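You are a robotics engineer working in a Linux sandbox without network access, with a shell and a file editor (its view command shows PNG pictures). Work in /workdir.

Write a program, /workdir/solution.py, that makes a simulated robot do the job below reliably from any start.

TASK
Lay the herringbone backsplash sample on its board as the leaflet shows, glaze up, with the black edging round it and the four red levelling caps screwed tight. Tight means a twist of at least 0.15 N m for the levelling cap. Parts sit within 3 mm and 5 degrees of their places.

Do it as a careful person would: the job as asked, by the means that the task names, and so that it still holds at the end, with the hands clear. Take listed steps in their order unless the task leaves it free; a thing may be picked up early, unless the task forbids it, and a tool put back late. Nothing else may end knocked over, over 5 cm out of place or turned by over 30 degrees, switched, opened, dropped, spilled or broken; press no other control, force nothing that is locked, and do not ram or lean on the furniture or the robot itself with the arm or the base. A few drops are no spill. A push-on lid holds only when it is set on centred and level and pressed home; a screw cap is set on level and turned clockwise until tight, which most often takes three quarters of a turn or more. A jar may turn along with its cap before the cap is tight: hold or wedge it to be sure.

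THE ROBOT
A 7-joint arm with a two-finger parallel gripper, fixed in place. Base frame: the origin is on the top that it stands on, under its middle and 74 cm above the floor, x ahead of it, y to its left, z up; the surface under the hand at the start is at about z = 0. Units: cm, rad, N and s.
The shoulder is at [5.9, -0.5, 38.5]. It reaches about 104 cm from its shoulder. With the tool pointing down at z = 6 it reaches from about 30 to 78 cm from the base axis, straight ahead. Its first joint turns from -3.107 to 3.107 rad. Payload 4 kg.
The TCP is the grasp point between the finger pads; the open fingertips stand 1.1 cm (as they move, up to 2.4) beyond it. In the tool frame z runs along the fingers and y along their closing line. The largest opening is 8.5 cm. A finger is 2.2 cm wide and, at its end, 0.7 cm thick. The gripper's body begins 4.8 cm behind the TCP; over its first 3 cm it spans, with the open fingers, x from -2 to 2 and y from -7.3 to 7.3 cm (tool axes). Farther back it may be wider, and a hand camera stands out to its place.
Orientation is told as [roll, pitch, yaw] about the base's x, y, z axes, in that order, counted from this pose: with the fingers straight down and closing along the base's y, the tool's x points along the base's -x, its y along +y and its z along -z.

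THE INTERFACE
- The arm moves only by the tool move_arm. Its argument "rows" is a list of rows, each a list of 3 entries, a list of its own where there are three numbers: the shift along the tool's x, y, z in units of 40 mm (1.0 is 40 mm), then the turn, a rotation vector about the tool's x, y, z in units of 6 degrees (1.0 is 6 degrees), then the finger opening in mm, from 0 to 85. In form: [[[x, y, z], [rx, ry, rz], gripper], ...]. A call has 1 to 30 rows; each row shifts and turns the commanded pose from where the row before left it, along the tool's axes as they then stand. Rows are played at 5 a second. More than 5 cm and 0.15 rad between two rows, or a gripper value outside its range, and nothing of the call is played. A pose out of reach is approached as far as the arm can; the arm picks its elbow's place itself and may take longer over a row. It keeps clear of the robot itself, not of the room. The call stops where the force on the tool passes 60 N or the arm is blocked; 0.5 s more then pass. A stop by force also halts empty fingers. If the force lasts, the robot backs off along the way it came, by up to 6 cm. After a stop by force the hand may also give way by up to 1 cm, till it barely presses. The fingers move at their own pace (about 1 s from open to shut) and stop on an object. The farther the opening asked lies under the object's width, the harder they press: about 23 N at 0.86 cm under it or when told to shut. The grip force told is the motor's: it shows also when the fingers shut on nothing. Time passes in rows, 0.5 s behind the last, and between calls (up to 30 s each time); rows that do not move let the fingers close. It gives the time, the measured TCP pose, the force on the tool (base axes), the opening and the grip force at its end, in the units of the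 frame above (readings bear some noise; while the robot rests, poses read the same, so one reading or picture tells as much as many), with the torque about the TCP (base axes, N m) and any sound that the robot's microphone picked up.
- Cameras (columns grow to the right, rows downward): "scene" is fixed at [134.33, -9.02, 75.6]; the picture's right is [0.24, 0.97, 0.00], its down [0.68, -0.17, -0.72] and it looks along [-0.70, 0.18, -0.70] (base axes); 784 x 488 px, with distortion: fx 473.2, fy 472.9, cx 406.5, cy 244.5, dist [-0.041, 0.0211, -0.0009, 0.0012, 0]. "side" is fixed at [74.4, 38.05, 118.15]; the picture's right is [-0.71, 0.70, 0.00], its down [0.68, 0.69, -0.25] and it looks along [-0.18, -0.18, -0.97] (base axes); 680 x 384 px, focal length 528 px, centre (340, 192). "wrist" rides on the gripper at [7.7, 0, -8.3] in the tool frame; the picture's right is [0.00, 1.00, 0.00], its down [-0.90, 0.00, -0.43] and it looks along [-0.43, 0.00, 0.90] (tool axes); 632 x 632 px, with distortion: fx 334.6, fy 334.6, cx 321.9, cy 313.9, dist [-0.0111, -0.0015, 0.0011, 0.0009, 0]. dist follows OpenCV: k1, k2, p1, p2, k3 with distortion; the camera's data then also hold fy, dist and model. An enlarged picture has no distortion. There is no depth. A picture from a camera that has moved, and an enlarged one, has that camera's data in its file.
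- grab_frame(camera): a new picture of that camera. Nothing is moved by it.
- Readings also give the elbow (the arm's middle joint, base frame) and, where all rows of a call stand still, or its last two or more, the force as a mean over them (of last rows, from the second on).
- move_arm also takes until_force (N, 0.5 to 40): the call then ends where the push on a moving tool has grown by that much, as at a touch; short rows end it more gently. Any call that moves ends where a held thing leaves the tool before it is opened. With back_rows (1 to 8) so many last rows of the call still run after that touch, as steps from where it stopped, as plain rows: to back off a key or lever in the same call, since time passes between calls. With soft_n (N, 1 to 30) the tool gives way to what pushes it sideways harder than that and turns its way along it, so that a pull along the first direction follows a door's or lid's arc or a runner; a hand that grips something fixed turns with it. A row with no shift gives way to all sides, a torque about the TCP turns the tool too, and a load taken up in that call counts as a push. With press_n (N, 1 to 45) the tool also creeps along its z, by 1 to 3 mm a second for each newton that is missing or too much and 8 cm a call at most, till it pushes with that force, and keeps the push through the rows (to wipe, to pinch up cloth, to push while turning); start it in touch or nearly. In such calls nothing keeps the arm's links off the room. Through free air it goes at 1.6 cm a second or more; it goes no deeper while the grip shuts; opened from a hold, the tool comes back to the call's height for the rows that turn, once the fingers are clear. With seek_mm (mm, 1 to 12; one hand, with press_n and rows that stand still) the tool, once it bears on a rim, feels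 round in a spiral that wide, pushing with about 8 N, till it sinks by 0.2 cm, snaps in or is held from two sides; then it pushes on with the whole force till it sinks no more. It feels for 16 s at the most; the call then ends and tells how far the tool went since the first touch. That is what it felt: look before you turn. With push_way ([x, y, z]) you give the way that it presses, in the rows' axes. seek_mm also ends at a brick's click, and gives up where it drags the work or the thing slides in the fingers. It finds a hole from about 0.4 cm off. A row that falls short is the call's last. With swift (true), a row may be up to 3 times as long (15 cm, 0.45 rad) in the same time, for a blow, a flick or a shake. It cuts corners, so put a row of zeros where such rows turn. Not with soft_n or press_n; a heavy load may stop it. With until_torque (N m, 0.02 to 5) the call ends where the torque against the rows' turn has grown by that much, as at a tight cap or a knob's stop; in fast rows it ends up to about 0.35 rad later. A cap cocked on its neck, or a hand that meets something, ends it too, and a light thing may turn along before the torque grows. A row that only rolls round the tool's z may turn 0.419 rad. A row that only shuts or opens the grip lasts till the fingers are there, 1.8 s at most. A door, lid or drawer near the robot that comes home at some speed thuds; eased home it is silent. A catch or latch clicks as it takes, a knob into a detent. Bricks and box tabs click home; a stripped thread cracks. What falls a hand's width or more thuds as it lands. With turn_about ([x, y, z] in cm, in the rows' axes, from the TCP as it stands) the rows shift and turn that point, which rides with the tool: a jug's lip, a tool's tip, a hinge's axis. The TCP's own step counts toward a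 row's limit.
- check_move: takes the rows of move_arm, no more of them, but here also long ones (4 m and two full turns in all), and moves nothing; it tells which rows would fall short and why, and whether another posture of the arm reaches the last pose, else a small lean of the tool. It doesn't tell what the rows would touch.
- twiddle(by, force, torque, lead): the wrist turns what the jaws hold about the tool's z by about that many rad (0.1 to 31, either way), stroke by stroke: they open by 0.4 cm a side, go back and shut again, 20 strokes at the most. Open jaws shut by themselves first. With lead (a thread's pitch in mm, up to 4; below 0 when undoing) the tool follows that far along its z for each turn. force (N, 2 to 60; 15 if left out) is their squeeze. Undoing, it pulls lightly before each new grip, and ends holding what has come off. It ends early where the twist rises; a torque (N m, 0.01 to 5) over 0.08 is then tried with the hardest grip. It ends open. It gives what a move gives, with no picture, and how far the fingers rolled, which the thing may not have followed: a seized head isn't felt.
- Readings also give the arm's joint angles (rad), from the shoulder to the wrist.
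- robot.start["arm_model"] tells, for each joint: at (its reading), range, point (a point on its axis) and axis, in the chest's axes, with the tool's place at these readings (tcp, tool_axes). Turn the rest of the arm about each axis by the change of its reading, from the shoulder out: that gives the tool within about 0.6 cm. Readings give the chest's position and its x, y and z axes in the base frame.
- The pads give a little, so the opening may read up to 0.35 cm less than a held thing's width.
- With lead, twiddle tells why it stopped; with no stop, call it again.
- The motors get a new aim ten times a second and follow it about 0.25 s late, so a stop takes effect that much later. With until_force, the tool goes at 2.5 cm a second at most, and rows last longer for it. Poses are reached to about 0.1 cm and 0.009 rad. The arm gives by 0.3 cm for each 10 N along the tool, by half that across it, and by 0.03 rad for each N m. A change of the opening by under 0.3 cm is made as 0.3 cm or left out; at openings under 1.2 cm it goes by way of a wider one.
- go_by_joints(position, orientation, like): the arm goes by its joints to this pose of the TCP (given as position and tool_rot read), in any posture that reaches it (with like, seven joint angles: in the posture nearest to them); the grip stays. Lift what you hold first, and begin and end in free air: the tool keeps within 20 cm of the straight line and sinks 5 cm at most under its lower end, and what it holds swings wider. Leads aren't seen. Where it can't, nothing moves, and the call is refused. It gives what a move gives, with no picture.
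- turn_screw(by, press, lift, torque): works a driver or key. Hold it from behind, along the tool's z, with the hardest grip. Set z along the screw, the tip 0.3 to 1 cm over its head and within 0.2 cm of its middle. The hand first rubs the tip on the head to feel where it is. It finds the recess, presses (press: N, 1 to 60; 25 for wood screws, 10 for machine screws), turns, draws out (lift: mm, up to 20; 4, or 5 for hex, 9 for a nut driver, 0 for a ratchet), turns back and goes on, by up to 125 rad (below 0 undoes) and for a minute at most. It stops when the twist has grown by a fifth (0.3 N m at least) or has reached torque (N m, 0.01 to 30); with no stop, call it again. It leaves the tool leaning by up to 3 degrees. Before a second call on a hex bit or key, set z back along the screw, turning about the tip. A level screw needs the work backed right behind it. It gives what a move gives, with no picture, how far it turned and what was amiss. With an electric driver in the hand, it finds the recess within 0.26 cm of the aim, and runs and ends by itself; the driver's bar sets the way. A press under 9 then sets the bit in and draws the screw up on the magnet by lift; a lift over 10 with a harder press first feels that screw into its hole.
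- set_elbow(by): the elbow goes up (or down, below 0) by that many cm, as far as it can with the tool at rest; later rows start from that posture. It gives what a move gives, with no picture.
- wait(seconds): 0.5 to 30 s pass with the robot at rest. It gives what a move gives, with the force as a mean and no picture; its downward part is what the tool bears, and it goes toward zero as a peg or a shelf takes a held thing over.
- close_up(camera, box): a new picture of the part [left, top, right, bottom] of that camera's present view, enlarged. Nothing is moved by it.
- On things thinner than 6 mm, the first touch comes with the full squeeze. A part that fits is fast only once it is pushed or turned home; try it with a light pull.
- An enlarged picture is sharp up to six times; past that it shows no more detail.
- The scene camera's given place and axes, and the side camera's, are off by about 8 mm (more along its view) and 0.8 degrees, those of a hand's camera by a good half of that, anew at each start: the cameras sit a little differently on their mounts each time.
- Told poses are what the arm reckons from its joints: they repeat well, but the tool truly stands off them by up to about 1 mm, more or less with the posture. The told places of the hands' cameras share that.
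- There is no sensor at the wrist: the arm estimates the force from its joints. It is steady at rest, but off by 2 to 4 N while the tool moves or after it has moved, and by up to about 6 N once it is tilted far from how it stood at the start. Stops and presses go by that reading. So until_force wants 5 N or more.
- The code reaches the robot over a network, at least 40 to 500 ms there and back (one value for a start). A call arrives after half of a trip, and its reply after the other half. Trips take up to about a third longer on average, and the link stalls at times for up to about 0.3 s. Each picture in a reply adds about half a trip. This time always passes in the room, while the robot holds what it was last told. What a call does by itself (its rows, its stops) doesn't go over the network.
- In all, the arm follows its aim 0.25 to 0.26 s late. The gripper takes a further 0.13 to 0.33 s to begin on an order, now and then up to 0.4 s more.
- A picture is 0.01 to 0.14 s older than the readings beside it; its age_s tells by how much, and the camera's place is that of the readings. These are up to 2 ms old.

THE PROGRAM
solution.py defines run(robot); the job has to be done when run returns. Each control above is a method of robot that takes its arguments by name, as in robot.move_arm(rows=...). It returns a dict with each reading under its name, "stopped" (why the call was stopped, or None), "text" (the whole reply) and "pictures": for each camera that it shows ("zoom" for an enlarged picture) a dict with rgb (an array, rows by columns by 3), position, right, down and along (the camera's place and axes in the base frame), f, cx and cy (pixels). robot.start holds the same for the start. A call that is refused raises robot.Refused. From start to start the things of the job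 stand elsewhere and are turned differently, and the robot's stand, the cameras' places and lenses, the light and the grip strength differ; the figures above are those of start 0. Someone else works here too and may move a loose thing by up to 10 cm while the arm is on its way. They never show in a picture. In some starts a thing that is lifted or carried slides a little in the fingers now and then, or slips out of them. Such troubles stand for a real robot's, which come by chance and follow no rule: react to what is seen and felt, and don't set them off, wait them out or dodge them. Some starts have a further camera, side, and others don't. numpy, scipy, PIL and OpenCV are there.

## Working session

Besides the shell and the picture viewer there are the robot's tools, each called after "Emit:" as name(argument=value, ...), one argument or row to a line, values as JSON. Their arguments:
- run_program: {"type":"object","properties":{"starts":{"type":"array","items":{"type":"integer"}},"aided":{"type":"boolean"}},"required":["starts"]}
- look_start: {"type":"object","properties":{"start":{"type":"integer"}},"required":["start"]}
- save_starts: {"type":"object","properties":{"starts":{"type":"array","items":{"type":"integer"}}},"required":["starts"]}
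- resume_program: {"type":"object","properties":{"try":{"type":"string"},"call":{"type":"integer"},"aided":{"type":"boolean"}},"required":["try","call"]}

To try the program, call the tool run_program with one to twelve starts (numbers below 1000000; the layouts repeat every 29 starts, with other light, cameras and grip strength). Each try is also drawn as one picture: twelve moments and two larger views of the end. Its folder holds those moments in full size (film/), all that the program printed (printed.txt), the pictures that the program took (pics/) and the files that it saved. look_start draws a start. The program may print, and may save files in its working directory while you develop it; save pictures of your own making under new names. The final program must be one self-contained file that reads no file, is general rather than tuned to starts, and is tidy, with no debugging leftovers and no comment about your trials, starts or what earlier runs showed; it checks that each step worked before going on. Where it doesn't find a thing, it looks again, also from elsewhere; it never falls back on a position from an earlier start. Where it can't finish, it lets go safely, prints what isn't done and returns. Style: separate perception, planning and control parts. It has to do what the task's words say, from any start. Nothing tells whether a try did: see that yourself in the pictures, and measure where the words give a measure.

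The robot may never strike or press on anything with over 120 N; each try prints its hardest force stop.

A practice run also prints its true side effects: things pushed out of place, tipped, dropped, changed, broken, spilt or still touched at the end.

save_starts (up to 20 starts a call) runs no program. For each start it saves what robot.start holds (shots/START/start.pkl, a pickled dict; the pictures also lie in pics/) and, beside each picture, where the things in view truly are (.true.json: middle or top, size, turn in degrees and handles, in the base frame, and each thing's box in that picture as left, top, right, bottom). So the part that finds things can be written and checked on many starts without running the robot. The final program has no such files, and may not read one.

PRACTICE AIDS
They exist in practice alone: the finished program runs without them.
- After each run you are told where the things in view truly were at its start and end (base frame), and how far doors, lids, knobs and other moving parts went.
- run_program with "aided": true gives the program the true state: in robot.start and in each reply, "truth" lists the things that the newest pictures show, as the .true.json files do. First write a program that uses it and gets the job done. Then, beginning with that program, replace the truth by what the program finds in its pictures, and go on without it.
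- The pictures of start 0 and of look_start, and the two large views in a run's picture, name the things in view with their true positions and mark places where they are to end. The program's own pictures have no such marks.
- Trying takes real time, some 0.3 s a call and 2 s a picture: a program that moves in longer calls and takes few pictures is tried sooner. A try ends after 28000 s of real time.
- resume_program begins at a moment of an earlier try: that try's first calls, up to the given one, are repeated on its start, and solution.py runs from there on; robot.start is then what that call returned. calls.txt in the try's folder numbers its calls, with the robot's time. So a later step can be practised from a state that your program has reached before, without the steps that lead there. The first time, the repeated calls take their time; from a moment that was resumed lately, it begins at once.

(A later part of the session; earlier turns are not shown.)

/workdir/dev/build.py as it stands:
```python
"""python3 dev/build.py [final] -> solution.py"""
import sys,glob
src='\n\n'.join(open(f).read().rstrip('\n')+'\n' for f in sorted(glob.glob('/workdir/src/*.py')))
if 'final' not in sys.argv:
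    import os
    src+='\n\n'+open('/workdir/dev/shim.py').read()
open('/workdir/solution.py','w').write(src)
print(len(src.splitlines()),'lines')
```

```bash
cd /workdir && python3 dev/build.py final && cp solution.py final_059.py && awk 'length>120' solution.py | wc -l && sed -n 1,420p solution.py
```

```text
2397 lines
0
"""Lays the herringbone backsplash sample: twelve tiles, three edgings and four levelling caps.

Lengths are in cm, angles in rad, forces in N. The parts of this file, in order: the kit, perception,
planning, control, and the job that ties them together.
"""
import copy
import itertools
from contextlib import suppress
from dataclasses import dataclass, field, replace
from operator import itemgetter

import cv2
import numpy as np
from scipy.optimize import least_squares, minimize
from scipy.sparse import csr_matrix
from scipy.sparse.csgraph import dijkstra
from scipy.spatial import cKDTree
from scipy.spatial.transform import Rotation

# ======================================================================================================
# The kit, the leaflet's steps and the hand's measures
# ======================================================================================================

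UP = np.array([0.0, 0.0, 1.0])
QUARTER = np.pi / 2


@dataclass(frozen=True)
class Kind:
    """A sort of part. Its own x runs along its length; its origin is the middle of its underside."""
    name: str
    shape: str
    colour: str
    length: float
    width: float
    height: float
    grip_width: float
    grip_height: float  # of the fingertips above the underside

    @property
    def turns(self):
        """The turns about the vertical that leave it looking the same."""
        count = 12 if self.shape == "cap" else 4 if self.length == self.width else 2
        return 2 * np.pi * np.arange(count) / count


WHITE = Kind("white tile", "tile", "white", 10.3, 4.9, 1.0, 4.9, 0.3)
GREEN = Kind("green tile", "tile", "green", 10.3, 4.9, 1.0, 4.9, 0.3)
WHITE_HALF = Kind("white half tile", "tile", "white", 4.9, 4.9, 1.0, 4.9, 0.3)
GREEN_HALF = Kind("green half tile", "tile", "green", 4.9, 4.9, 1.0, 4.9, 0.3)
LONG_EDGING = Kind("long edging", "edging", "black", 30.3, 1.4, 1.5, 1.4, 0.35)
SHORT_EDGING = Kind("short edging", "edging", "black", 21.5, 1.4, 1.5, 1.4, 0.35)
CAP = Kind("levelling cap", "cap", "red", 3.56, 3.56, 2.87, 2.6, 0.95)
TILES = (WHITE, GREEN, WHITE_HALF, GREEN_HALF)

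GLAZE_FOOT = 0.36  # how far down a tile's sides the glaze reaches
EDGING_SHOULDER = 1.15  # the height at which the contour of its rounded top shows
EDGING_PROFILE = ((0.7, 0), (0.7, 1.0), (0.495, 1.354), (0, 1.5), (-0.495, 1.354), (-0.7, 1.0), (-0.7, 0))
# The rolls with which an edging lies on one of its faces, counted the way round that is easier to undo.
EDGING_ROLLS = np.radians([0, 90, -90, 120, -120, 196.4, -196.4])
CAP_FLANGE = 0.5
CAP_LEAD_MM = 1.5
CAP_TIGHT = 0.15  # N m

# The board's frame has its origin in the middle of the tiled field, and y toward the long edging.
PITCH = 5.4
BED = 1.6
TILE_TOP = BED + 1.0
RIM_TOP = 2.2
RIM_WIDTH = 0.9
RIM_INSIDE = np.array([15.21, 11.56])  # half sizes
RIM_MIDDLE = np.array([0.0, 0.95])
SPACER_HEIGHT = 1.9  # of a spacer's middle; its top is level with the rim's
SPACER_RADIUS = 0.9
STUD_TOP, STUD_RADIUS = 4.2, 0.25
STUDS = np.array([[-1.5, 1], [1.5, 1], [-1.5, -1], [1.5, -1]]) * PITCH


@dataclass(frozen=True)
class Place:
    """Where a part belongs, in the board's frame."""
    kind: Kind
    x: float
    y: float
    angle: float = 0.0

    def __str__(self):
        return f"{self.kind.name} at ({self.x:.1f}, {self.y:.1f}) on the board"


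def cell(kind, column, row):
    """A tile's place; columns count from the left, rows from the long edging. White tiles lie across."""
    return Place(kind, (column - 2) * PITCH, (1.5 - row) * PITCH, QUARTER if kind is WHITE else 0.0)


LEAFLET_STEPS = (
    (cell(WHITE, 0, 1.5), cell(WHITE, 3, 2.5), cell(WHITE_HALF, 2, 3)),
    (cell(WHITE, 1, 0.5), cell(WHITE, 4, 1.5), cell(WHITE_HALF, 2, 0)),
    (cell(GREEN, 0.5, 3), cell(GREEN, 1.5, 2), cell(GREEN_HALF, 4, 3)),
    (cell(GREEN, 2.5, 1), cell(GREEN, 3.5, 0), cell(GREEN_HALF, 0, 0)),
    (Place(LONG_EDGING, 0, 11.75), Place(SHORT_EDGING, -14.45, 0.22, QUARTER),
     Place(SHORT_EDGING, 14.45, 0.22, QUARTER)),
    tuple(Place(CAP, x, y) for x, y in STUDS),
)
PLACES = tuple(itertools.chain(*LEAFLET_STEPS))


def spacer_places():
    """A spacer sits on each cell edge that no tile spans, save along the side without edging."""
    spanned = [(p.x, p.y) for p in PLACES if p.kind in (WHITE, GREEN)]
    edges = [((c - 2.5) * PITCH, (1.5 - r) * PITCH) for r in range(4) for c in range(6)]
    edges += [((c - 2) * PITCH, (2 - r) * PITCH) for r in range(4) for c in range(5)]
    return np.array([(*e, SPACER_HEIGHT) for e in edges if not any(np.allclose(e, s) for s in spanned)])


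SPACERS = spacer_places()

# The leaflet is an A3 sheet that leans back on a stand. Its print, from the middle of its lower edge:
# middle across and up, width, height, darkness.
SHEET_WIDTH, SHEET_HEIGHT, SHEET_LEAN, STAND_DEPTH = 42.0, 29.7, np.radians(30), 19.0
SHEET_PRINT = ((-0.3, 28.3, 38.5, 1.5, 0.5), (-15.1, 21.3, 7.4, 5.2, 0.65), (-5.1, 21.4, 7.4, 5.2, 0.2),
               (5.1, 21.4, 7.4, 5.2, 0.2), (15.1, 21.4, 7.4, 5.2, 0.35), (-15.1, 12.6, 7.4, 5.2, 0.4),
               (-5.1, 12.6, 7.4, 5.2, 0.45), (5.1, 12.6, 7.4, 5.2, 0.45), (-10.1, 4.6, 9.2, 6.4, 0.75),
               (10.1, 4.5, 9.0, 6.9, 0.75))

WIDEST = 8.5
FINGER_WIDTH, FINGER_THICKNESS = 2.2, 0.7


def fingertip(opening):
    """How far the fingertips stand beyond the TCP; their links swing on an arc as they open."""
    return np.sqrt(5.715 ** 2 - (opening / 2 - 0.55) ** 2) - 3.295


def wrap(angle):
    return (angle + np.pi) % (2 * np.pi) - np.pi


def direction(angle):
    return np.array([np.cos(angle), np.sin(angle), 0.0])


def box_corners(xs, ys, zs):
    return np.array(list(itertools.product(xs, ys, zs)), float)


@dataclass(frozen=True, eq=False)
class Frame:
    """A rigid pose: its axes as columns, and its origin."""
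    axes: np.ndarray
    origin: np.ndarray

    @staticmethod
    def level(x, y, z=0.0, angle=0.0):
        c, s = np.cos(angle), np.sin(angle)
        return Frame(np.array([[c, -s, 0], [s, c, 0], [0, 0, 1.0]]), np.array([x, y, z], float))

    @property
    def angle(self):
        return float(np.arctan2(-self.axes[0, 1], self.axes[1, 1]))

    @property
    def lean(self):
        return float(np.arccos(np.clip(self.axes[2, 2], -1, 1)))

    def __call__(self, points):
        return np.asarray(points, float) @ self.axes.T + self.origin

    def __mul__(self, other):
        return Frame(self.axes @ other.axes, self(other.origin))

    def local(self, points):
        return (np.asarray(points, float) - self.origin) @ self.axes

    def inverse(self):
        return Frame(self.axes.T, -self.origin @ self.axes)

    def nudged(self, change):
        """Shifted along, then turned about, its own axes: x, y, z and a rotation vector."""
        return self * Frame(Rotation.from_rotvec(change[3:]).as_matrix(), np.array(change[:3], float))


@dataclass(eq=False)
class Part:
    """A part where it was last seen."""
    kind: Kind
    frame: Frame
    score: float = 1.0  # how sure the sighting is; 0 once a view has not shown it there
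    astray: bool = False  # it fell or missed its place, so it may lean or lie on other things
    failures: int = 0  # of attempts to move it
    roll: float = 0.0  # of an edging about its length, which its frame leaves out; None if it is not known

    @property
    def is_toppled(self):
        return self.frame.lean > 0.1 if self.kind is CAP else self.roll != 0

    @property
    def is_upturned(self):
        return self.kind is CAP and self.frame.lean > 2.4

    @property
    def grip_width(self):
        """An upturned cap is taken by its flange, a rolled edging askew."""
        return CAP.width if self.is_upturned else self.kind.grip_width + 0.3 * (self.roll != 0)


def place_frame(board, place):
    return board * Frame.level(place.x, place.y, TILE_TOP if place.kind is CAP else BED, place.angle)


def part_corners(kind, margin=0.0):
    x, y = kind.length / 2 + margin, kind.width / 2 + margin
    return box_corners((-x, x), (-y, y), (0, kind.height))


def heights(kind, frame):
    """Of the corners of the box round a part."""
    return frame(part_corners(kind))[:, 2]


def rectangle_distance(frame, length, width, points):
    """Signed distance in plan from a rectangle about the frame's origin; below 0 inside."""
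    excess = np.abs(frame.local(points)[..., :2]) - (length / 2, width / 2)
    return np.linalg.norm(np.maximum(excess, 0), axis=-1) + np.minimum(excess.max(axis=-1), 0)


def board_distance(board, points):
    return rectangle_distance(board * Frame.level(*RIM_MIDDLE), *2 * (RIM_INSIDE + RIM_WIDTH), points)


def part_distance(part, points):
    if part.kind is CAP:
        return np.linalg.norm((points - part.frame(UP * CAP.height / 2))[..., :2], axis=-1) - CAP.width / 2
    return rectangle_distance(part.frame, part.kind.length, part.kind.width, points)


def cap_solids():
    """Points round a cap's flange, and round its body."""
    ring = np.array([direction(angle) for angle in np.linspace(0, 2 * np.pi, 20, endpoint=False)])
    return [np.vstack([ring * diameter / 2 + UP * z for z in ends])
            for diameter, ends in ((CAP.width, (0, CAP_FLANGE)), (CAP.grip_width, (CAP_FLANGE, CAP.height)))]


def edging_section(roll):
    """Points round an edging's section, at x = 0, as it lies with that roll."""
    points = Rotation.from_rotvec([roll, 0, 0]).apply([(0, y, z) for y, z in EDGING_PROFILE])
    return points - [0, (points[:, 1].min() + points[:, 1].max()) / 2, points[:, 2].min()]


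def stand_corners(leaflet):
    """The leaflet's frame has its origin under the sheet's lower edge, and x toward the reader."""
    section = ((0, 0), (-SHEET_HEIGHT * np.sin(SHEET_LEAN), SHEET_HEIGHT * np.cos(SHEET_LEAN) + 0.2),
               (-STAND_DEPTH, 0))
    return leaflet([(x, y, z) for y in (-SHEET_WIDTH / 2, SHEET_WIDTH / 2) for x, z in section])


# ======================================================================================================
# Perception
# ======================================================================================================

class View:
    """A picture, the camera that took it, and the pixels that are hidden by things near the camera."""

    def __init__(self, picture):
        self.rgb = np.asarray(picture["rgb"], np.float32)
        left, _, right = np.linalg.svd(np.column_stack([picture[k] for k in ("right", "down", "along")]))
        self.told = self.camera = Frame(left @ right, np.array(picture["position"], float))
        self.focal = np.array([picture["f"], picture.get("fy", picture["f"])])
        self.middle = np.array([picture["cx"], picture["cy"]]) - 0.5
        self.distortion = np.array(picture.get("dist", np.zeros(5)), float)
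        self.open = np.full(self.rgb.shape[:2], 255, np.uint8)
        self.tool = None

    def project(self, points, camera=None):
        """Pixels and depths of points in the base frame."""
        x, y, depth = np.moveaxis((camera or self.camera).local(points), -1, 0)
        x, y = x / np.maximum(depth, 0.3), y / np.maximum(depth, 0.3)
        k1, k2, p1, p2, k3 = self.distortion
        r2 = np.minimum(x * x + y * y, 2.5)
        gain = 1 + r2 * (k1 + r2 * (k2 + r2 * k3))
        cx, cy = np.clip(x, -1.5, 1.5), np.clip(y, -1.5, 1.5)
        bent = np.stack([x * gain + 2 * p1 * cx * cy + p2 * (r2 + 2 * cx * cx),
                         y * gain + p1 * (r2 + 2 * cy * cy) + 2 * p2 * cx * cy], axis=-1)
        return bent * self.focal + self.middle, depth

    def sample(self, points, blur=0.0):
        """The colours at points in the base frame, and whether each is in sight."""
        points = np.asarray(points, float)
        pixels, depth = self.project(points.reshape(len(points), -1, 3))
        pixels = np.where(depth[..., None] > 0.3, np.clip(pixels, -9, 9999), -9).astype(np.float32)
        rgb = cv2.GaussianBlur(self.rgb, (0, 0), blur) if blur > 0.3 else self.rgb
        colours = cv2.remap(rgb, pixels, None, cv2.INTER_LINEAR, borderMode=cv2.BORDER_REPLICATE)
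        seen = cv2.remap(self.open, pixels, None, cv2.INTER_LINEAR) == 255
        return colours.reshape(points.shape), seen.reshape(points.shape[:-1])

    def without(self, *solids):
        """This view with the convex solids, given by their corners, masked out."""
        view = copy.copy(self)
        view.open = self.open.copy()
        for corners in solids:
            local = self.camera.local(corners)
            near, far = local[local[:, 2] < 0.5], local[local[:, 2] >= 0.5]
            cuts = [a + (b - a) * (0.5 - a[2]) / (b[2] - a[2]) for a in near for b in far]
            if len(far):
                pixels = self.project(self.camera(np.vstack([far, *cuts])))[0]
                cv2.fillConvexPoly(view.open, cv2.convexHull(np.clip(pixels, -3e4, 3e4).astype(np.int32)), 0)
        return view


def hand_solids(opening):
    """The parts of the hand that the wrist camera sees, in the tool's frame, with a margin."""
    half, tip = opening / 2, fingertip(opening)
    solids = [box_corners((-3.9, 3.0), (-4.2, 4.2), (-9.0, -6.5))]
    for side in (-1, 1):
        pad = box_corners((-1.3, 1.3), (side * (half - 0.15), side * (half + 1.0)), (tip + 0.2, tip - 4.0))
        knuckle = box_corners((-1.7, 1.7), (side * (half - 0.2), side * (half + 3.2)), (tip - 3.6,))
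        root = box_corners((-2.2, 2.2), (side * 0.6, side * 7.6), (-7.0,))
        solids += [pad, np.vstack([knuckle, root])]
    return solids


def shades(rgb):
    """Lightness, greenness and yellowness, as logarithms so that differences ignore the exposure."""
    r, g, b = np.moveaxis(np.log(rgb + 12), -1, 0)
    return np.stack([(r + g + b) / 3, g - r, (r + g) / 2 - b], axis=-1)


class Plan:
    """A view redrawn from straight above, true to scale at one height."""

    def __init__(self, view, height, scale, centre=None, radius=None):
        above = view.camera.origin[2] - height
        ahead = view.camera.axes[:2, 2] * above * 0.5
        self.centre = view.camera.origin[:2] + ahead if centre is None else np.asarray(centre)[:2]
        self.scale, self.height = scale, height
        self.half = int((radius or min(1.3 * above, 64)) * scale)
        columns, rows = np.meshgrid(*[np.arange(2 * self.half + 1)] * 2)
        self.points = self.point(columns, rows)
        colours, self.seen = view.sample(self.points, blur=0.35 * view.focal[0] / above / scale)
        self.shades = shades(colours)

    def point(self, column, row, angle=0.0):
        """The place of a pixel of this plan, or of the plan as turned() gives it."""
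        local = np.stack([column - self.half, row - self.half, 0 * np.asarray(row)], axis=-1) / self.scale
        return Frame.level(*self.centre, self.height, angle)(local)

    def turned(self, image, angle):
        """The image with the direction `angle` along its rows."""
        turn = Frame.level(0, 0, 0, angle).axes[:2, :2]
        matrix = np.column_stack([turn, self.half - turn @ [self.half, self.half]])
        return cv2.warpAffine(image, matrix, image.shape[:2], flags=cv2.INTER_LINEAR | cv2.WARP_INVERSE_MAP)

    def shifted(self, image, along, across):
        """At each pixel, the image's value that many cm further on."""
        return np.roll(image, (-round(across * self.scale), -round(along * self.scale)), axis=(0, 1))

    def mean(self, image, along, across):
        return cv2.blur(image, (int(along * self.scale) | 1, int(across * self.scale) | 1))

    def disc(self, diameter):
        return cv2.getStructuringElement(cv2.MORPH_ELLIPSE, (int(diameter * self.scale) | 1,) * 2)

    def peaks(self, score, least, angle):
        """(score, frame on the table) for each local maximum of a turned score image."""
        rows, columns = np.nonzero((score > least) & (score >= cv2.dilate(score, np.ones((7, 7)))))
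        return [(float(score[r, c]), Frame.level(*self.point(c, r, angle)[:2], 0, angle))
                for r, c in zip(rows, columns)]


def best_apart(candidates, length, width):
    """Of (score, frame) pairs, the best ones whose middles lie outside each other's rectangle."""
    kept = []
    for score, frame in sorted(candidates, key=itemgetter(0), reverse=True):
        if all(rectangle_distance(other, length, width, frame.origin) > 0 for _, other in kept):
            kept.append((score, frame))
    return kept


# ------------------------------------------------------------------------------------------ outlines

def edge_strength(colour, step):
    """How much an RGB step from inside to outside looks like the edge of a thing of that colour."""
    r, g, b = np.moveaxis(step, -1, 0)
    light = (r + g + b) / 3
    if colour == "white":
        return np.maximum(-light, 0.3 * light)
    if colour == "green":
        return 1.5 * np.maximum(r - g, 0) + 0.4 * np.abs(light)
    if colour == "red":
        return np.maximum(g - r, 0)
    if colour == "black":
        return np.maximum(light, 0)
    return np.maximum(b - r, 0) + 0.5 * np.maximum(-light, 0)


def side_pieces(start, end, normal, count):
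    """A straight edge as `count` pieces of sample points, each with its outward normal."""
    share = (np.arange(count)[:, None] + np.linspace(0.1, 0.9, 7)) / count
    points = np.asarray(start, float) + share[..., None] * np.subtract(end, start)
    return [(piece, np.array(normal, float)) for piece in points]


def box_outline(kind, eye, held=False):
    """An edging's contour or a tile's top face, for an eye given in the part's frame.

    On a held tile, the edge that stands out toward the eye is the one where its glaze ends.
    """
    half, pieces = np.array([kind.length, kind.width]) / 2, []
    foot = 0.05 if kind.shape == "edging" else GLAZE_FOOT if held else kind.height - 0.07
    for axis, sign in itertools.product((0, 1), (-1, 1)):
        normal, along = np.eye(3)[axis] * sign, np.eye(3)[1 - axis]
        shoulder = EDGING_SHOULDER if kind.shape == "edging" and axis == 1 else kind.height - 0.07
        middle = normal * half[axis] + UP * (foot if eye @ normal > half[axis] else shoulder)
        span = along * (half[1 - axis] - 0.35)
        count = int(np.clip(round(half[1 - axis] * 1.2), 2, 8))
        pieces += side_pieces(middle - span, middle + span, normal, count)
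    return pieces


def cap_outline(eye):
```

```bash
cd /workdir && sed -n 420,780p solution.py
```

```text
def cap_outline(eye):
    """The contour of a cap: its flange where the body leaves it free, and the far rim of its top."""
    def off_axis(point, height):
        return np.linalg.norm((eye + (point - eye) * (height - eye[2]) / (point[2] - eye[2]))[:2])

    pieces, body, flange = [], CAP.grip_width / 2 - 0.03, CAP.width / 2
    for angle in np.linspace(0, 2 * np.pi, 24, endpoint=False):
        normal = direction(angle)
        arc = np.array([direction(angle + a) for a in np.linspace(-0.1, 0.1, 7)])
        low = arc * flange + UP * (0.03 if eye @ normal > flange else CAP_FLANGE)
        if min(off_axis(low[3], z) for z in np.linspace(0.7, CAP.height, 8)) > body + 0.1:
            pieces.append((low, normal))
        top = arc * body + UP * CAP.height
        if eye @ normal < body and off_axis(top[3], CAP_FLANGE) > flange + 0.15:
            pieces.append((top, normal))
    return pieces


def rim_outline(eye):
    """Of each strip of the board's rim, the upper edge that is turned away from the eye."""
    middle, pieces = np.array([*RIM_MIDDLE, RIM_TOP - 0.03]), []
    for axis, sign in itertools.product((0, 1), (-1, 1)):
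        outward, along = np.eye(3)[axis] * sign, np.eye(3)[1 - axis] * RIM_INSIDE[1 - axis]
        beyond = (eye - middle) @ outward - RIM_INSIDE[axis] - RIM_WIDTH / 2
        edge = middle + outward * (RIM_INSIDE[axis] + (RIM_WIDTH if beyond < 0 else 0))
        if abs(beyond) < 1.3 * (eye[2] - RIM_TOP):
            pieces += side_pieces(edge - along, edge + along, outward * (1 if beyond < 0 else -1), 10)
    return pieces


@dataclass
class Fit:
    frame: Frame
    support: float  # the share of the outline in sight that was found where the frame puts it
    sighted: float  # the share of the outline in sight


def fit_outline(view, pieces, colour, frame, spread, searched=(0, 1, 5)):
    """Moves a frame till the outline lies on the picture's edges.

    `spread` tells how far each of its six freedoms may be off. Those in `searched` are tried out on a
    grid first; a robust least-squares fit of all of them follows.
    """
    if len(pieces) < 4:
        return Fit(frame, 0.0, 0.0)
    points, normals = (np.array(part) for part in zip(*pieces))
    spread, change = np.array(spread, float), np.zeros(6)
    for searching in (True, False):
        now = frame.nudged(change)
        world, outward, middles = now(points), normals @ now.axes.T, points.mean(axis=1)
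        pixels = view.project(now(middles))[0]
        across = (view.project(world[:, -1])[0] - view.project(world[:, 0])[0])[:, ::-1] * [1, -1]
        per_cm = ((view.project(now(middles) + 0.02 * outward)[0] - pixels) * across).sum(axis=1) / 0.02
        across /= np.where(np.abs(per_cm) < 1e-6, 1e-6, per_cm)[:, None]
        slopes = np.stack([((view.project(frame.nudged(change + 1e-3 * unit)(middles))[0] - pixels)
                            * across).sum(axis=1) / 1e-3 for unit in np.eye(6)], axis=1)
        slopes = np.clip(slopes, -25, 25)
        grain = float(np.clip(np.median(np.linalg.norm(across, axis=1)), 0.04, 0.3))
        step, reach = grain / 2, 0.2 + 4 * grain
        if searching:
            reach += np.percentile(np.abs(slopes[:, searched]) @ spread[list(searched)], 90)
        offsets = np.arange(-round(reach / step), round(reach / step) + 1) * step
        colours, seen = view.sample(world[:, None] + offsets[None, :, None, None] * outward[:, None, None])
        profile, seen = colours.mean(axis=2), seen.all(axis=2)
        rise = sum(np.roll(profile, -k, axis=1) - np.roll(profile, k, axis=1) for k in (1, 2, 3)) / 3
        strength = edge_strength(colour, rise) / (profile.mean(axis=(1, 2))[:, None] + 30)
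        seen = cv2.erode(seen.astype(np.uint8), np.ones((1, 7)), borderValue=0) > 0
        strength = (strength * seen).astype(np.float32)
        rows, window, start = np.arange(len(points)), 0.06 + 1.5 * grain, np.zeros(6)
        if searching:
            start, coarseness = search_grid(strength, step, slopes, spread, searched)
            window += coarseness
        expected = slopes @ start
        nearby = np.abs(offsets - expected[:, None]) <= window
        peak = np.clip(np.argmax(strength * nearby, axis=1), 1, len(offsets) - 2)
        before, at, after = (strength[rows, peak + k] for k in (-1, 0, 1))
        found = offsets[peak] + step * np.clip((after - before) / (2 * (2 * at - before - after) + 1e-6), -1, 1)
        sighted = (seen | ~nearby).all(axis=1) & nearby.any(axis=1)
        usable = sighted & (at > 0.035) & (at >= np.maximum(before, after))
        noise, move = 0.02 + 0.5 * grain, start
        for _ in range(8):
            weights = usable / (noise ** 2 + (found - slopes @ move) ** 2)
            prior = 1 / np.maximum(spread, 1e-5) ** 2
            move = np.linalg.solve(slopes.T * weights @ slopes + np.diag(prior),
                                   slopes.T * weights @ found - prior * change)
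        change = change + move
    agreeing = usable & (np.abs(found - slopes @ move) < 0.05 + grain)
    return Fit(frame.nudged(change), agreeing.sum() / max(sighted.sum(), 4), sighted.mean())


def search_grid(strength, step, slopes, spread, searched):
    """The change of the searched freedoms that puts most of an outline on edges, and the grid's pitch."""
    sway = np.percentile(np.abs(slopes), 90, axis=0) * spread
    pitch = max(2 * step, sway[list(searched)].max() / 12)
    axes = [np.linspace(-1, 1, 2 * int(np.ceil(sway[i] / pitch)) + 1) * spread[i] if i in searched else [0.0]
            for i in range(6)]
    grid = np.stack(np.meshgrid(*axes), axis=-1).reshape(-1, 6)
    votes = cv2.dilate(strength / (strength + 0.2), np.ones((1, int(1.5 * pitch / step) | 1)))
    index = np.clip(np.rint(grid @ slopes.T / step).astype(int) + votes.shape[1] // 2, 0, votes.shape[1] - 1)
    score = votes[np.arange(len(votes)), index].mean(axis=1)
    score -= 0.01 * np.linalg.norm(grid / np.maximum(spread, 1e-5), axis=1)
    return grid[np.argmax(score)], pitch


def fit_part(view, kind, frame, spread, searched=(0, 1, 5)):
    eye = frame.local(view.camera.origin)
    pieces = cap_outline(eye) if kind is CAP else box_outline(kind, eye)
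    return fit_outline(view, pieces, kind.colour, frame, spread, searched)


def fit_resting(view, kind, frame, slack):
    """Fits a part that lies level, up to `slack` from the frame."""
    turn = 0.0 if kind is CAP else min(0.12, 2 * slack / kind.length)
    return fit_part(view, kind, frame, (slack, slack, 0, 0, 0, turn))


def fit_board(view, board, slack):
    pieces = rim_outline(board.local(view.camera.origin))
    return fit_outline(view, pieces, "wood", board, (slack, slack, 0, 0, 0, slack / 25))


def board_is_at(view, board):
    """Whether what a view shows of the rim is where the frame puts it."""
    fit = fit_board(view, board, 0.5)
    shift = np.linalg.norm(fit.frame.origin - board.origin)
    return fit.sighted < 0.12 or (fit.support > 0.45 and shift < 0.25)


# --------------------------------------------------------------------------------------------- parts

def face_and_ground(view, kind, frame):
    """The shades on a part's top, and the median shade of what lies round it."""
    x, y = np.meshgrid(np.linspace(-1, 1, 15), np.linspace(-1, 1, 9))
    half = np.array([kind.length / 2, kind.width / 2, 0])
    grid = np.stack([x, y, 0 * x], axis=-1).reshape(-1, 3)
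    face, on_face = view.sample(frame(grid * (half - [0.3, 0.3, 0]) + UP * kind.height))
    ring = grid[np.abs(grid).max(axis=1) == 1] * (half + [1.0, 1.0, 0])
    ground, on_ground = view.sample(frame(ring))
    if on_face.mean() < 0.4 or on_ground.mean() < 0.3:
        return None, None
    return shades(face[on_face]), np.median(shades(ground[on_ground]), axis=0)


def is_grey(shade):
    return abs(shade[1]) < 0.22 and abs(shade[2]) < 0.28 and shade[0] > 3.5


def is_red(shade):
    return (shade[..., 1] < -0.5) & (shade[..., 2] < -0.85 * shade[..., 1])


def tile_colour(view, kind, frame):
    """'green', 'white' or None. Glare can make a green tile look white, never the other way round."""
    face, ground = face_and_ground(view, kind, frame)
    if face is None:
        return None
    greenness = face[:, 1] - np.clip(ground[1], -0.08, 0.1)
    if np.percentile(greenness, 85) > 0.13 and np.percentile(greenness, 15) > -0.12:
        return "green"
    lighter = np.percentile(face[:, 0], 25) - ground[0]
    return "white" if lighter > 0.08 and is_grey(np.median(face, axis=0)) else None


def find_tiles(view, **region):
    """Tiles that lie at z = 0, found as rectangles of edges."""
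    plan = Plan(view, 0.9, 4, **region)
    layers = np.ascontiguousarray(plan.shades[..., :2], np.float32)
    seen = cv2.erode(plan.seen.astype(np.float32), np.ones((3, 3)))
    slopes = [cv2.Sobel(layers, cv2.CV_32F, *order) / 4 * seen[..., None] for order in ((1, 0), (0, 1))]
    candidates = {WHITE: [], WHITE_HALF: []}
    for angle in np.radians(np.arange(0, 180, 6)):
        c, s = np.cos(angle), np.sin(angle)
        along = np.linalg.norm(slopes[0] * c + slopes[1] * s, axis=2).astype(np.float32)
        across = np.linalg.norm(slopes[1] * c - slopes[0] * s, axis=2).astype(np.float32)
        excess = plan.turned(along - across, angle)
        ends, sides = np.maximum(excess, 0), np.maximum(-excess, 0)
        ends = plan.mean(cv2.dilate(ends / (ends + 0.07), np.ones((1, 3))), 0, 4)
        sides = plan.mean(cv2.dilate(sides / (sides + 0.07), np.ones((3, 1))), 4, 0)
        for kind, found in candidates.items():
            stretch = (kind.length - kind.width) / 2
            scores = [plan.shifted(ends, sign * kind.length / 2, 0) for sign in (-1, 1)]
            scores += [plan.shifted(sides, x, sign * kind.width / 2) for x in (-stretch, stretch) for sign in (-1, 1)]
            found += plan.peaks((np.min(scores, axis=0) + np.mean(scores, axis=0)) / 2, 0.55, angle)
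    parts = []
    for size, found in candidates.items():
        for _, frame in best_apart(found, 3, 3)[:24]:
            colour = tile_colour(view, size, frame)
            if colour:
                kind = next(k for k in TILES if k.colour == colour and k.length == size.length)
                fit = fit_resting(view, kind, frame, 0.7)
                if fit.support > 0.6 and fit.sighted > 0.7:
                    parts.append(Part(kind, fit.frame, fit.support))
    return parts


def is_edging(view, kind, frame, astray=False):
    """Whether a bar shows at the frame that is darker than its sides, is not brown, and ends where it should.

    One that has gone astray need not lie on the bare table, and one of its ends may be hidden.
    """
    def patch(along, across):
        colours, seen = view.sample(frame(box_corners(along, across, (0.8,))).reshape(len(along), -1, 3))
        return np.where(seen, np.log(colours.max(axis=2) + 12), np.nan), colours

    half, width = kind.length / 2, np.linspace(-0.6, 0.6, 7)
    along = np.linspace(0.8 - half, half - 0.8, 16)
    across, colours = patch(along, width)
    core, shade = across.min(axis=1), np.median(shades(colours), axis=(0, 1))
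    sides = [patch(along, sign * np.linspace(1.2, 2.4, 5)) for sign in (-1, 1)]
    contrast = np.minimum(*(light.max(axis=1) for light, _ in sides)) - core
    ends = [patch(sign * (half + np.array([0.8, 1.4, 2.0])), width)[0].min(axis=1).max() for sign in (-1, 1)]
    if np.isnan(contrast).mean() > 0.4 or np.isnan(ends).sum() > astray:
        return False
    left, right = (np.median(shades(colours[np.arange(len(along)), np.nan_to_num(light).argmax(axis=1)]), axis=0)
                   for light, colours in sides)
    contrast = np.nanpercentile(contrast, 10)
    bare = is_grey(left) and is_grey(right) and np.abs(left - right)[1:].max() < 0.12
    return (contrast > 0.45 and np.nanmin(ends) - np.nanmedian(core) > 0.65 * contrast
            and shade[2] < min(left[2], right[2]) + 0.2 and (bare or astray))


def find_edgings(view, **region):
    """Edgings that lie at z = 0, found as dark lines of the right length. A region is given for one gone astray."""
    plan = Plan(view, 0.8, 3, **region)
    light = np.ascontiguousarray(plan.shades[..., 0], np.float32)
    usual = cv2.morphologyEx(cv2.morphologyEx(light, cv2.MORPH_CLOSE, plan.disc(5)), cv2.MORPH_OPEN, plan.disc(9))
    dark = (np.clip((usual - light - 0.25) / 0.4, 0, 1) * plan.seen).astype(np.float32)
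    bare = ((1 - dark) * (plan.seen | bool(region))).astype(np.float32)
    candidates = {LONG_EDGING: [], SHORT_EDGING: []}
    for angle in np.radians(np.arange(0, 180, 2)):
        turned, free = plan.turned(dark, angle), plan.mean(plan.turned(bare, angle), 0.9, 0.9)
        line = plan.mean(cv2.dilate(turned, np.ones((3, 1))), 3, 0)
        for kind, found in candidates.items():
            half = kind.length / 2
            weakest = np.min([plan.shifted(line, x, 0) for x in np.linspace(1.7 - half, half - 1.7, 7)], axis=0)
            ends = np.minimum(plan.shifted(free, half + 1.5, 0), plan.shifted(free, -half - 1.5, 0))
            found += plan.peaks(np.minimum(weakest, ends) * (0.5 + plan.mean(turned, kind.length, 1.4) / 2),
                                0.45, angle)
    parts = []
    for kind, found in candidates.items():
        for _, frame in best_apart(found, kind.length, 3.6)[:8]:
            fit = fit_part(view, kind, frame, (1.6, 0.9, 0, 0, 0, 0.04))
            if fit.support > 0.55 and fit.sighted > 0.7 and is_edging(view, kind, fit.frame, astray=bool(region)):
                parts.append(Part(kind, fit.frame, fit.support))
    return parts


def find_caps(view, **region):
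    """Caps, found as red patches of the right size; the score tells how well they match an upright one."""
    plan = Plan(view, 1.3, 4, **region)
    red = is_red(plan.shades) & plan.seen
    count, _, stats, middles = cv2.connectedComponentsWithStats(red.astype(np.uint8))
    parts = []
    for (_, _, width, height, area), middle in zip(stats[1:count], middles[1:count]):
        if 5.5 < area / plan.scale ** 2 < 26 and max(width, height) < 8 * plan.scale:
            fit = fit_resting(view, CAP, Frame.level(*plan.point(*middle)[:2]), 0.9)
            fit = fit_resting(view, CAP, fit.frame, 0.2)
            if fit.sighted > 0.7 and fit.support > 0.2:
                parts.append(Part(CAP, fit.frame, fit.support))
    return parts


FINDERS = {"tile": find_tiles, "edging": find_edgings, "cap": find_caps}


def overlaps(one, other):
    margin = 0.8 if one.kind.shape == other.kind.shape == "edging" else 0.0
    return min(part_distance(one, other.frame.origin), part_distance(other, one.frame.origin)) < margin


def find_parts(views, board, shapes=FINDERS):
    """The parts that lie on the table round the board."""
    sightings = [part for shape in shapes for view in views for part in FINDERS[shape](view)]
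    return merge_sightings([part for part in sightings if 0.5 < board_distance(board, part.frame.origin) < 65])


def merge_sightings(sightings):
    """One part for each group of sightings at the same spot; those seen often and well score highest."""
    groups = []
    for part in sorted(sightings, key=lambda p: -p.score - 0.01 * p.kind.length):
        group = next((g for g in groups if g[0].kind.shape == part.kind.shape and overlaps(g[0], part)), None)
        if group is None:
            groups.append([part])
        else:
            group.append(part)
    parts = []
    for group in groups:
        sizes = [[p for p in group if p.kind.length == length] for length in {p.kind.length for p in group}]
        alike = max(sizes, key=lambda same: sum(p.score for p in same) * same[0].kind.length)
        kind = next((p.kind for p in alike if p.kind.colour == "green"), alike[0].kind)
        parts.append(Part(kind, alike[0].frame, sum(p.score for p in alike)))
    return parts


def fit_in_space(views, kind, frame):
    """Fits all six freedoms of a tile or an edging in each view, then finds the pose that suits them all."""
    tilt, corners, drawn = min(0.15, 1.5 / kind.length), part_corners(kind)[1::2], []
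    roll = 0.15 if kind.shape == "tile" else 0.0
    for view in views:
        frame = fit_part(view, kind, frame, (0.4, 0.4, 0.8, roll, tilt, 0.03), (0, 1, 2)).frame
        drawn.append(view.project(frame(corners))[0])

    def misses(change):
        pixels = [view.project(frame.nudged(change)(corners))[0] for view in views]
        return np.append(np.subtract(pixels, drawn), change[3] / (roll + 1e-3))

    return frame.nudged(least_squares(misses, np.zeros(6), loss="soft_l1").x)


def find_stray(views, kind, near, known, board):
    """The frame of a part that may lean or lie on other things, within some 12 cm of a point; or None.

    The finder is run on planes at several heights and leans, and what it finds is tried in all views.
    """
    if kind is CAP:
        return find_stray_cap(views, near, known, board)

    def is_known(view, frame):
        return any(looks_same(view, Part(kind, frame), other) for other in known)

    leans = [np.zeros(3)] + [0.22 * direction(way) for way in np.arange(6) * np.pi / 3 if kind.shape == "tile"]
    best, least = None, 0.5
    for view, height, lean in itertools.product(views, (0.0, 1.1, 2.3), leans):
        plane, seen_from_plane = Frame.level(*near[:2], height).nudged([0, 0, 0, *lean]), copy.copy(view)
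        seen_from_plane.camera = plane.inverse() * view.camera
        for part in FINDERS[kind.shape](seen_from_plane, centre=(0, 0), radius=13 + kind.length / 2):
            frame = plane * part.frame
            if part.kind.length != kind.length or is_known(view, frame):
                continue
            if is_propped(kind, frame, known, board):
                frame = fit_in_space([view, *views], kind, frame)
            elif height or lean.any():
                continue
            if heights(kind, frame).min() < -0.6 or is_known(view, frame):
                continue
            colours = [tile_colour(other, kind, frame) for other in views]
            if kind.shape == "tile" and ("green" in colours) != (kind.colour == "green"):
                continue
            score = np.mean([fit_resting(other, kind, frame, 0.1).support for other in views])
            score -= 0.01 * np.linalg.norm((frame.origin - near)[:2])
            if score > least:
                best, least = frame, score
    return best


def is_propped(kind, frame, known, board):
    """Whether a part reaches over the board or over a known part, so that it need not lie flat on the table."""
    shares = np.linspace(-0.5, 0.5, 15)
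    under = frame(box_corners(shares * kind.length, shares * kind.width, (0,)))
    gap = np.min([board_distance(board, under)] + [part_distance(part, under) for part in known])
    return gap < (-0.2 if kind.shape == "edging" else 0.3)


def looks_same(view, one, other):
    """Whether a part would be covered, in a view, by another of its size or by a longer edging."""
    spare = (other.kind.length - one.kind.length) / 2
    if spare < 0 or (spare and not one.kind.shape == other.kind.shape == "edging"):
        return False
    along = np.clip(other.frame.local(one.frame.origin)[0], -spare, spare)
    pixels, depths = view.project([one.frame(UP * one.kind.height), other.frame([along, 0, other.kind.height])])
    shift = np.linalg.norm(pixels[0] - pixels[1]) * depths[0] / view.focal[0]
```

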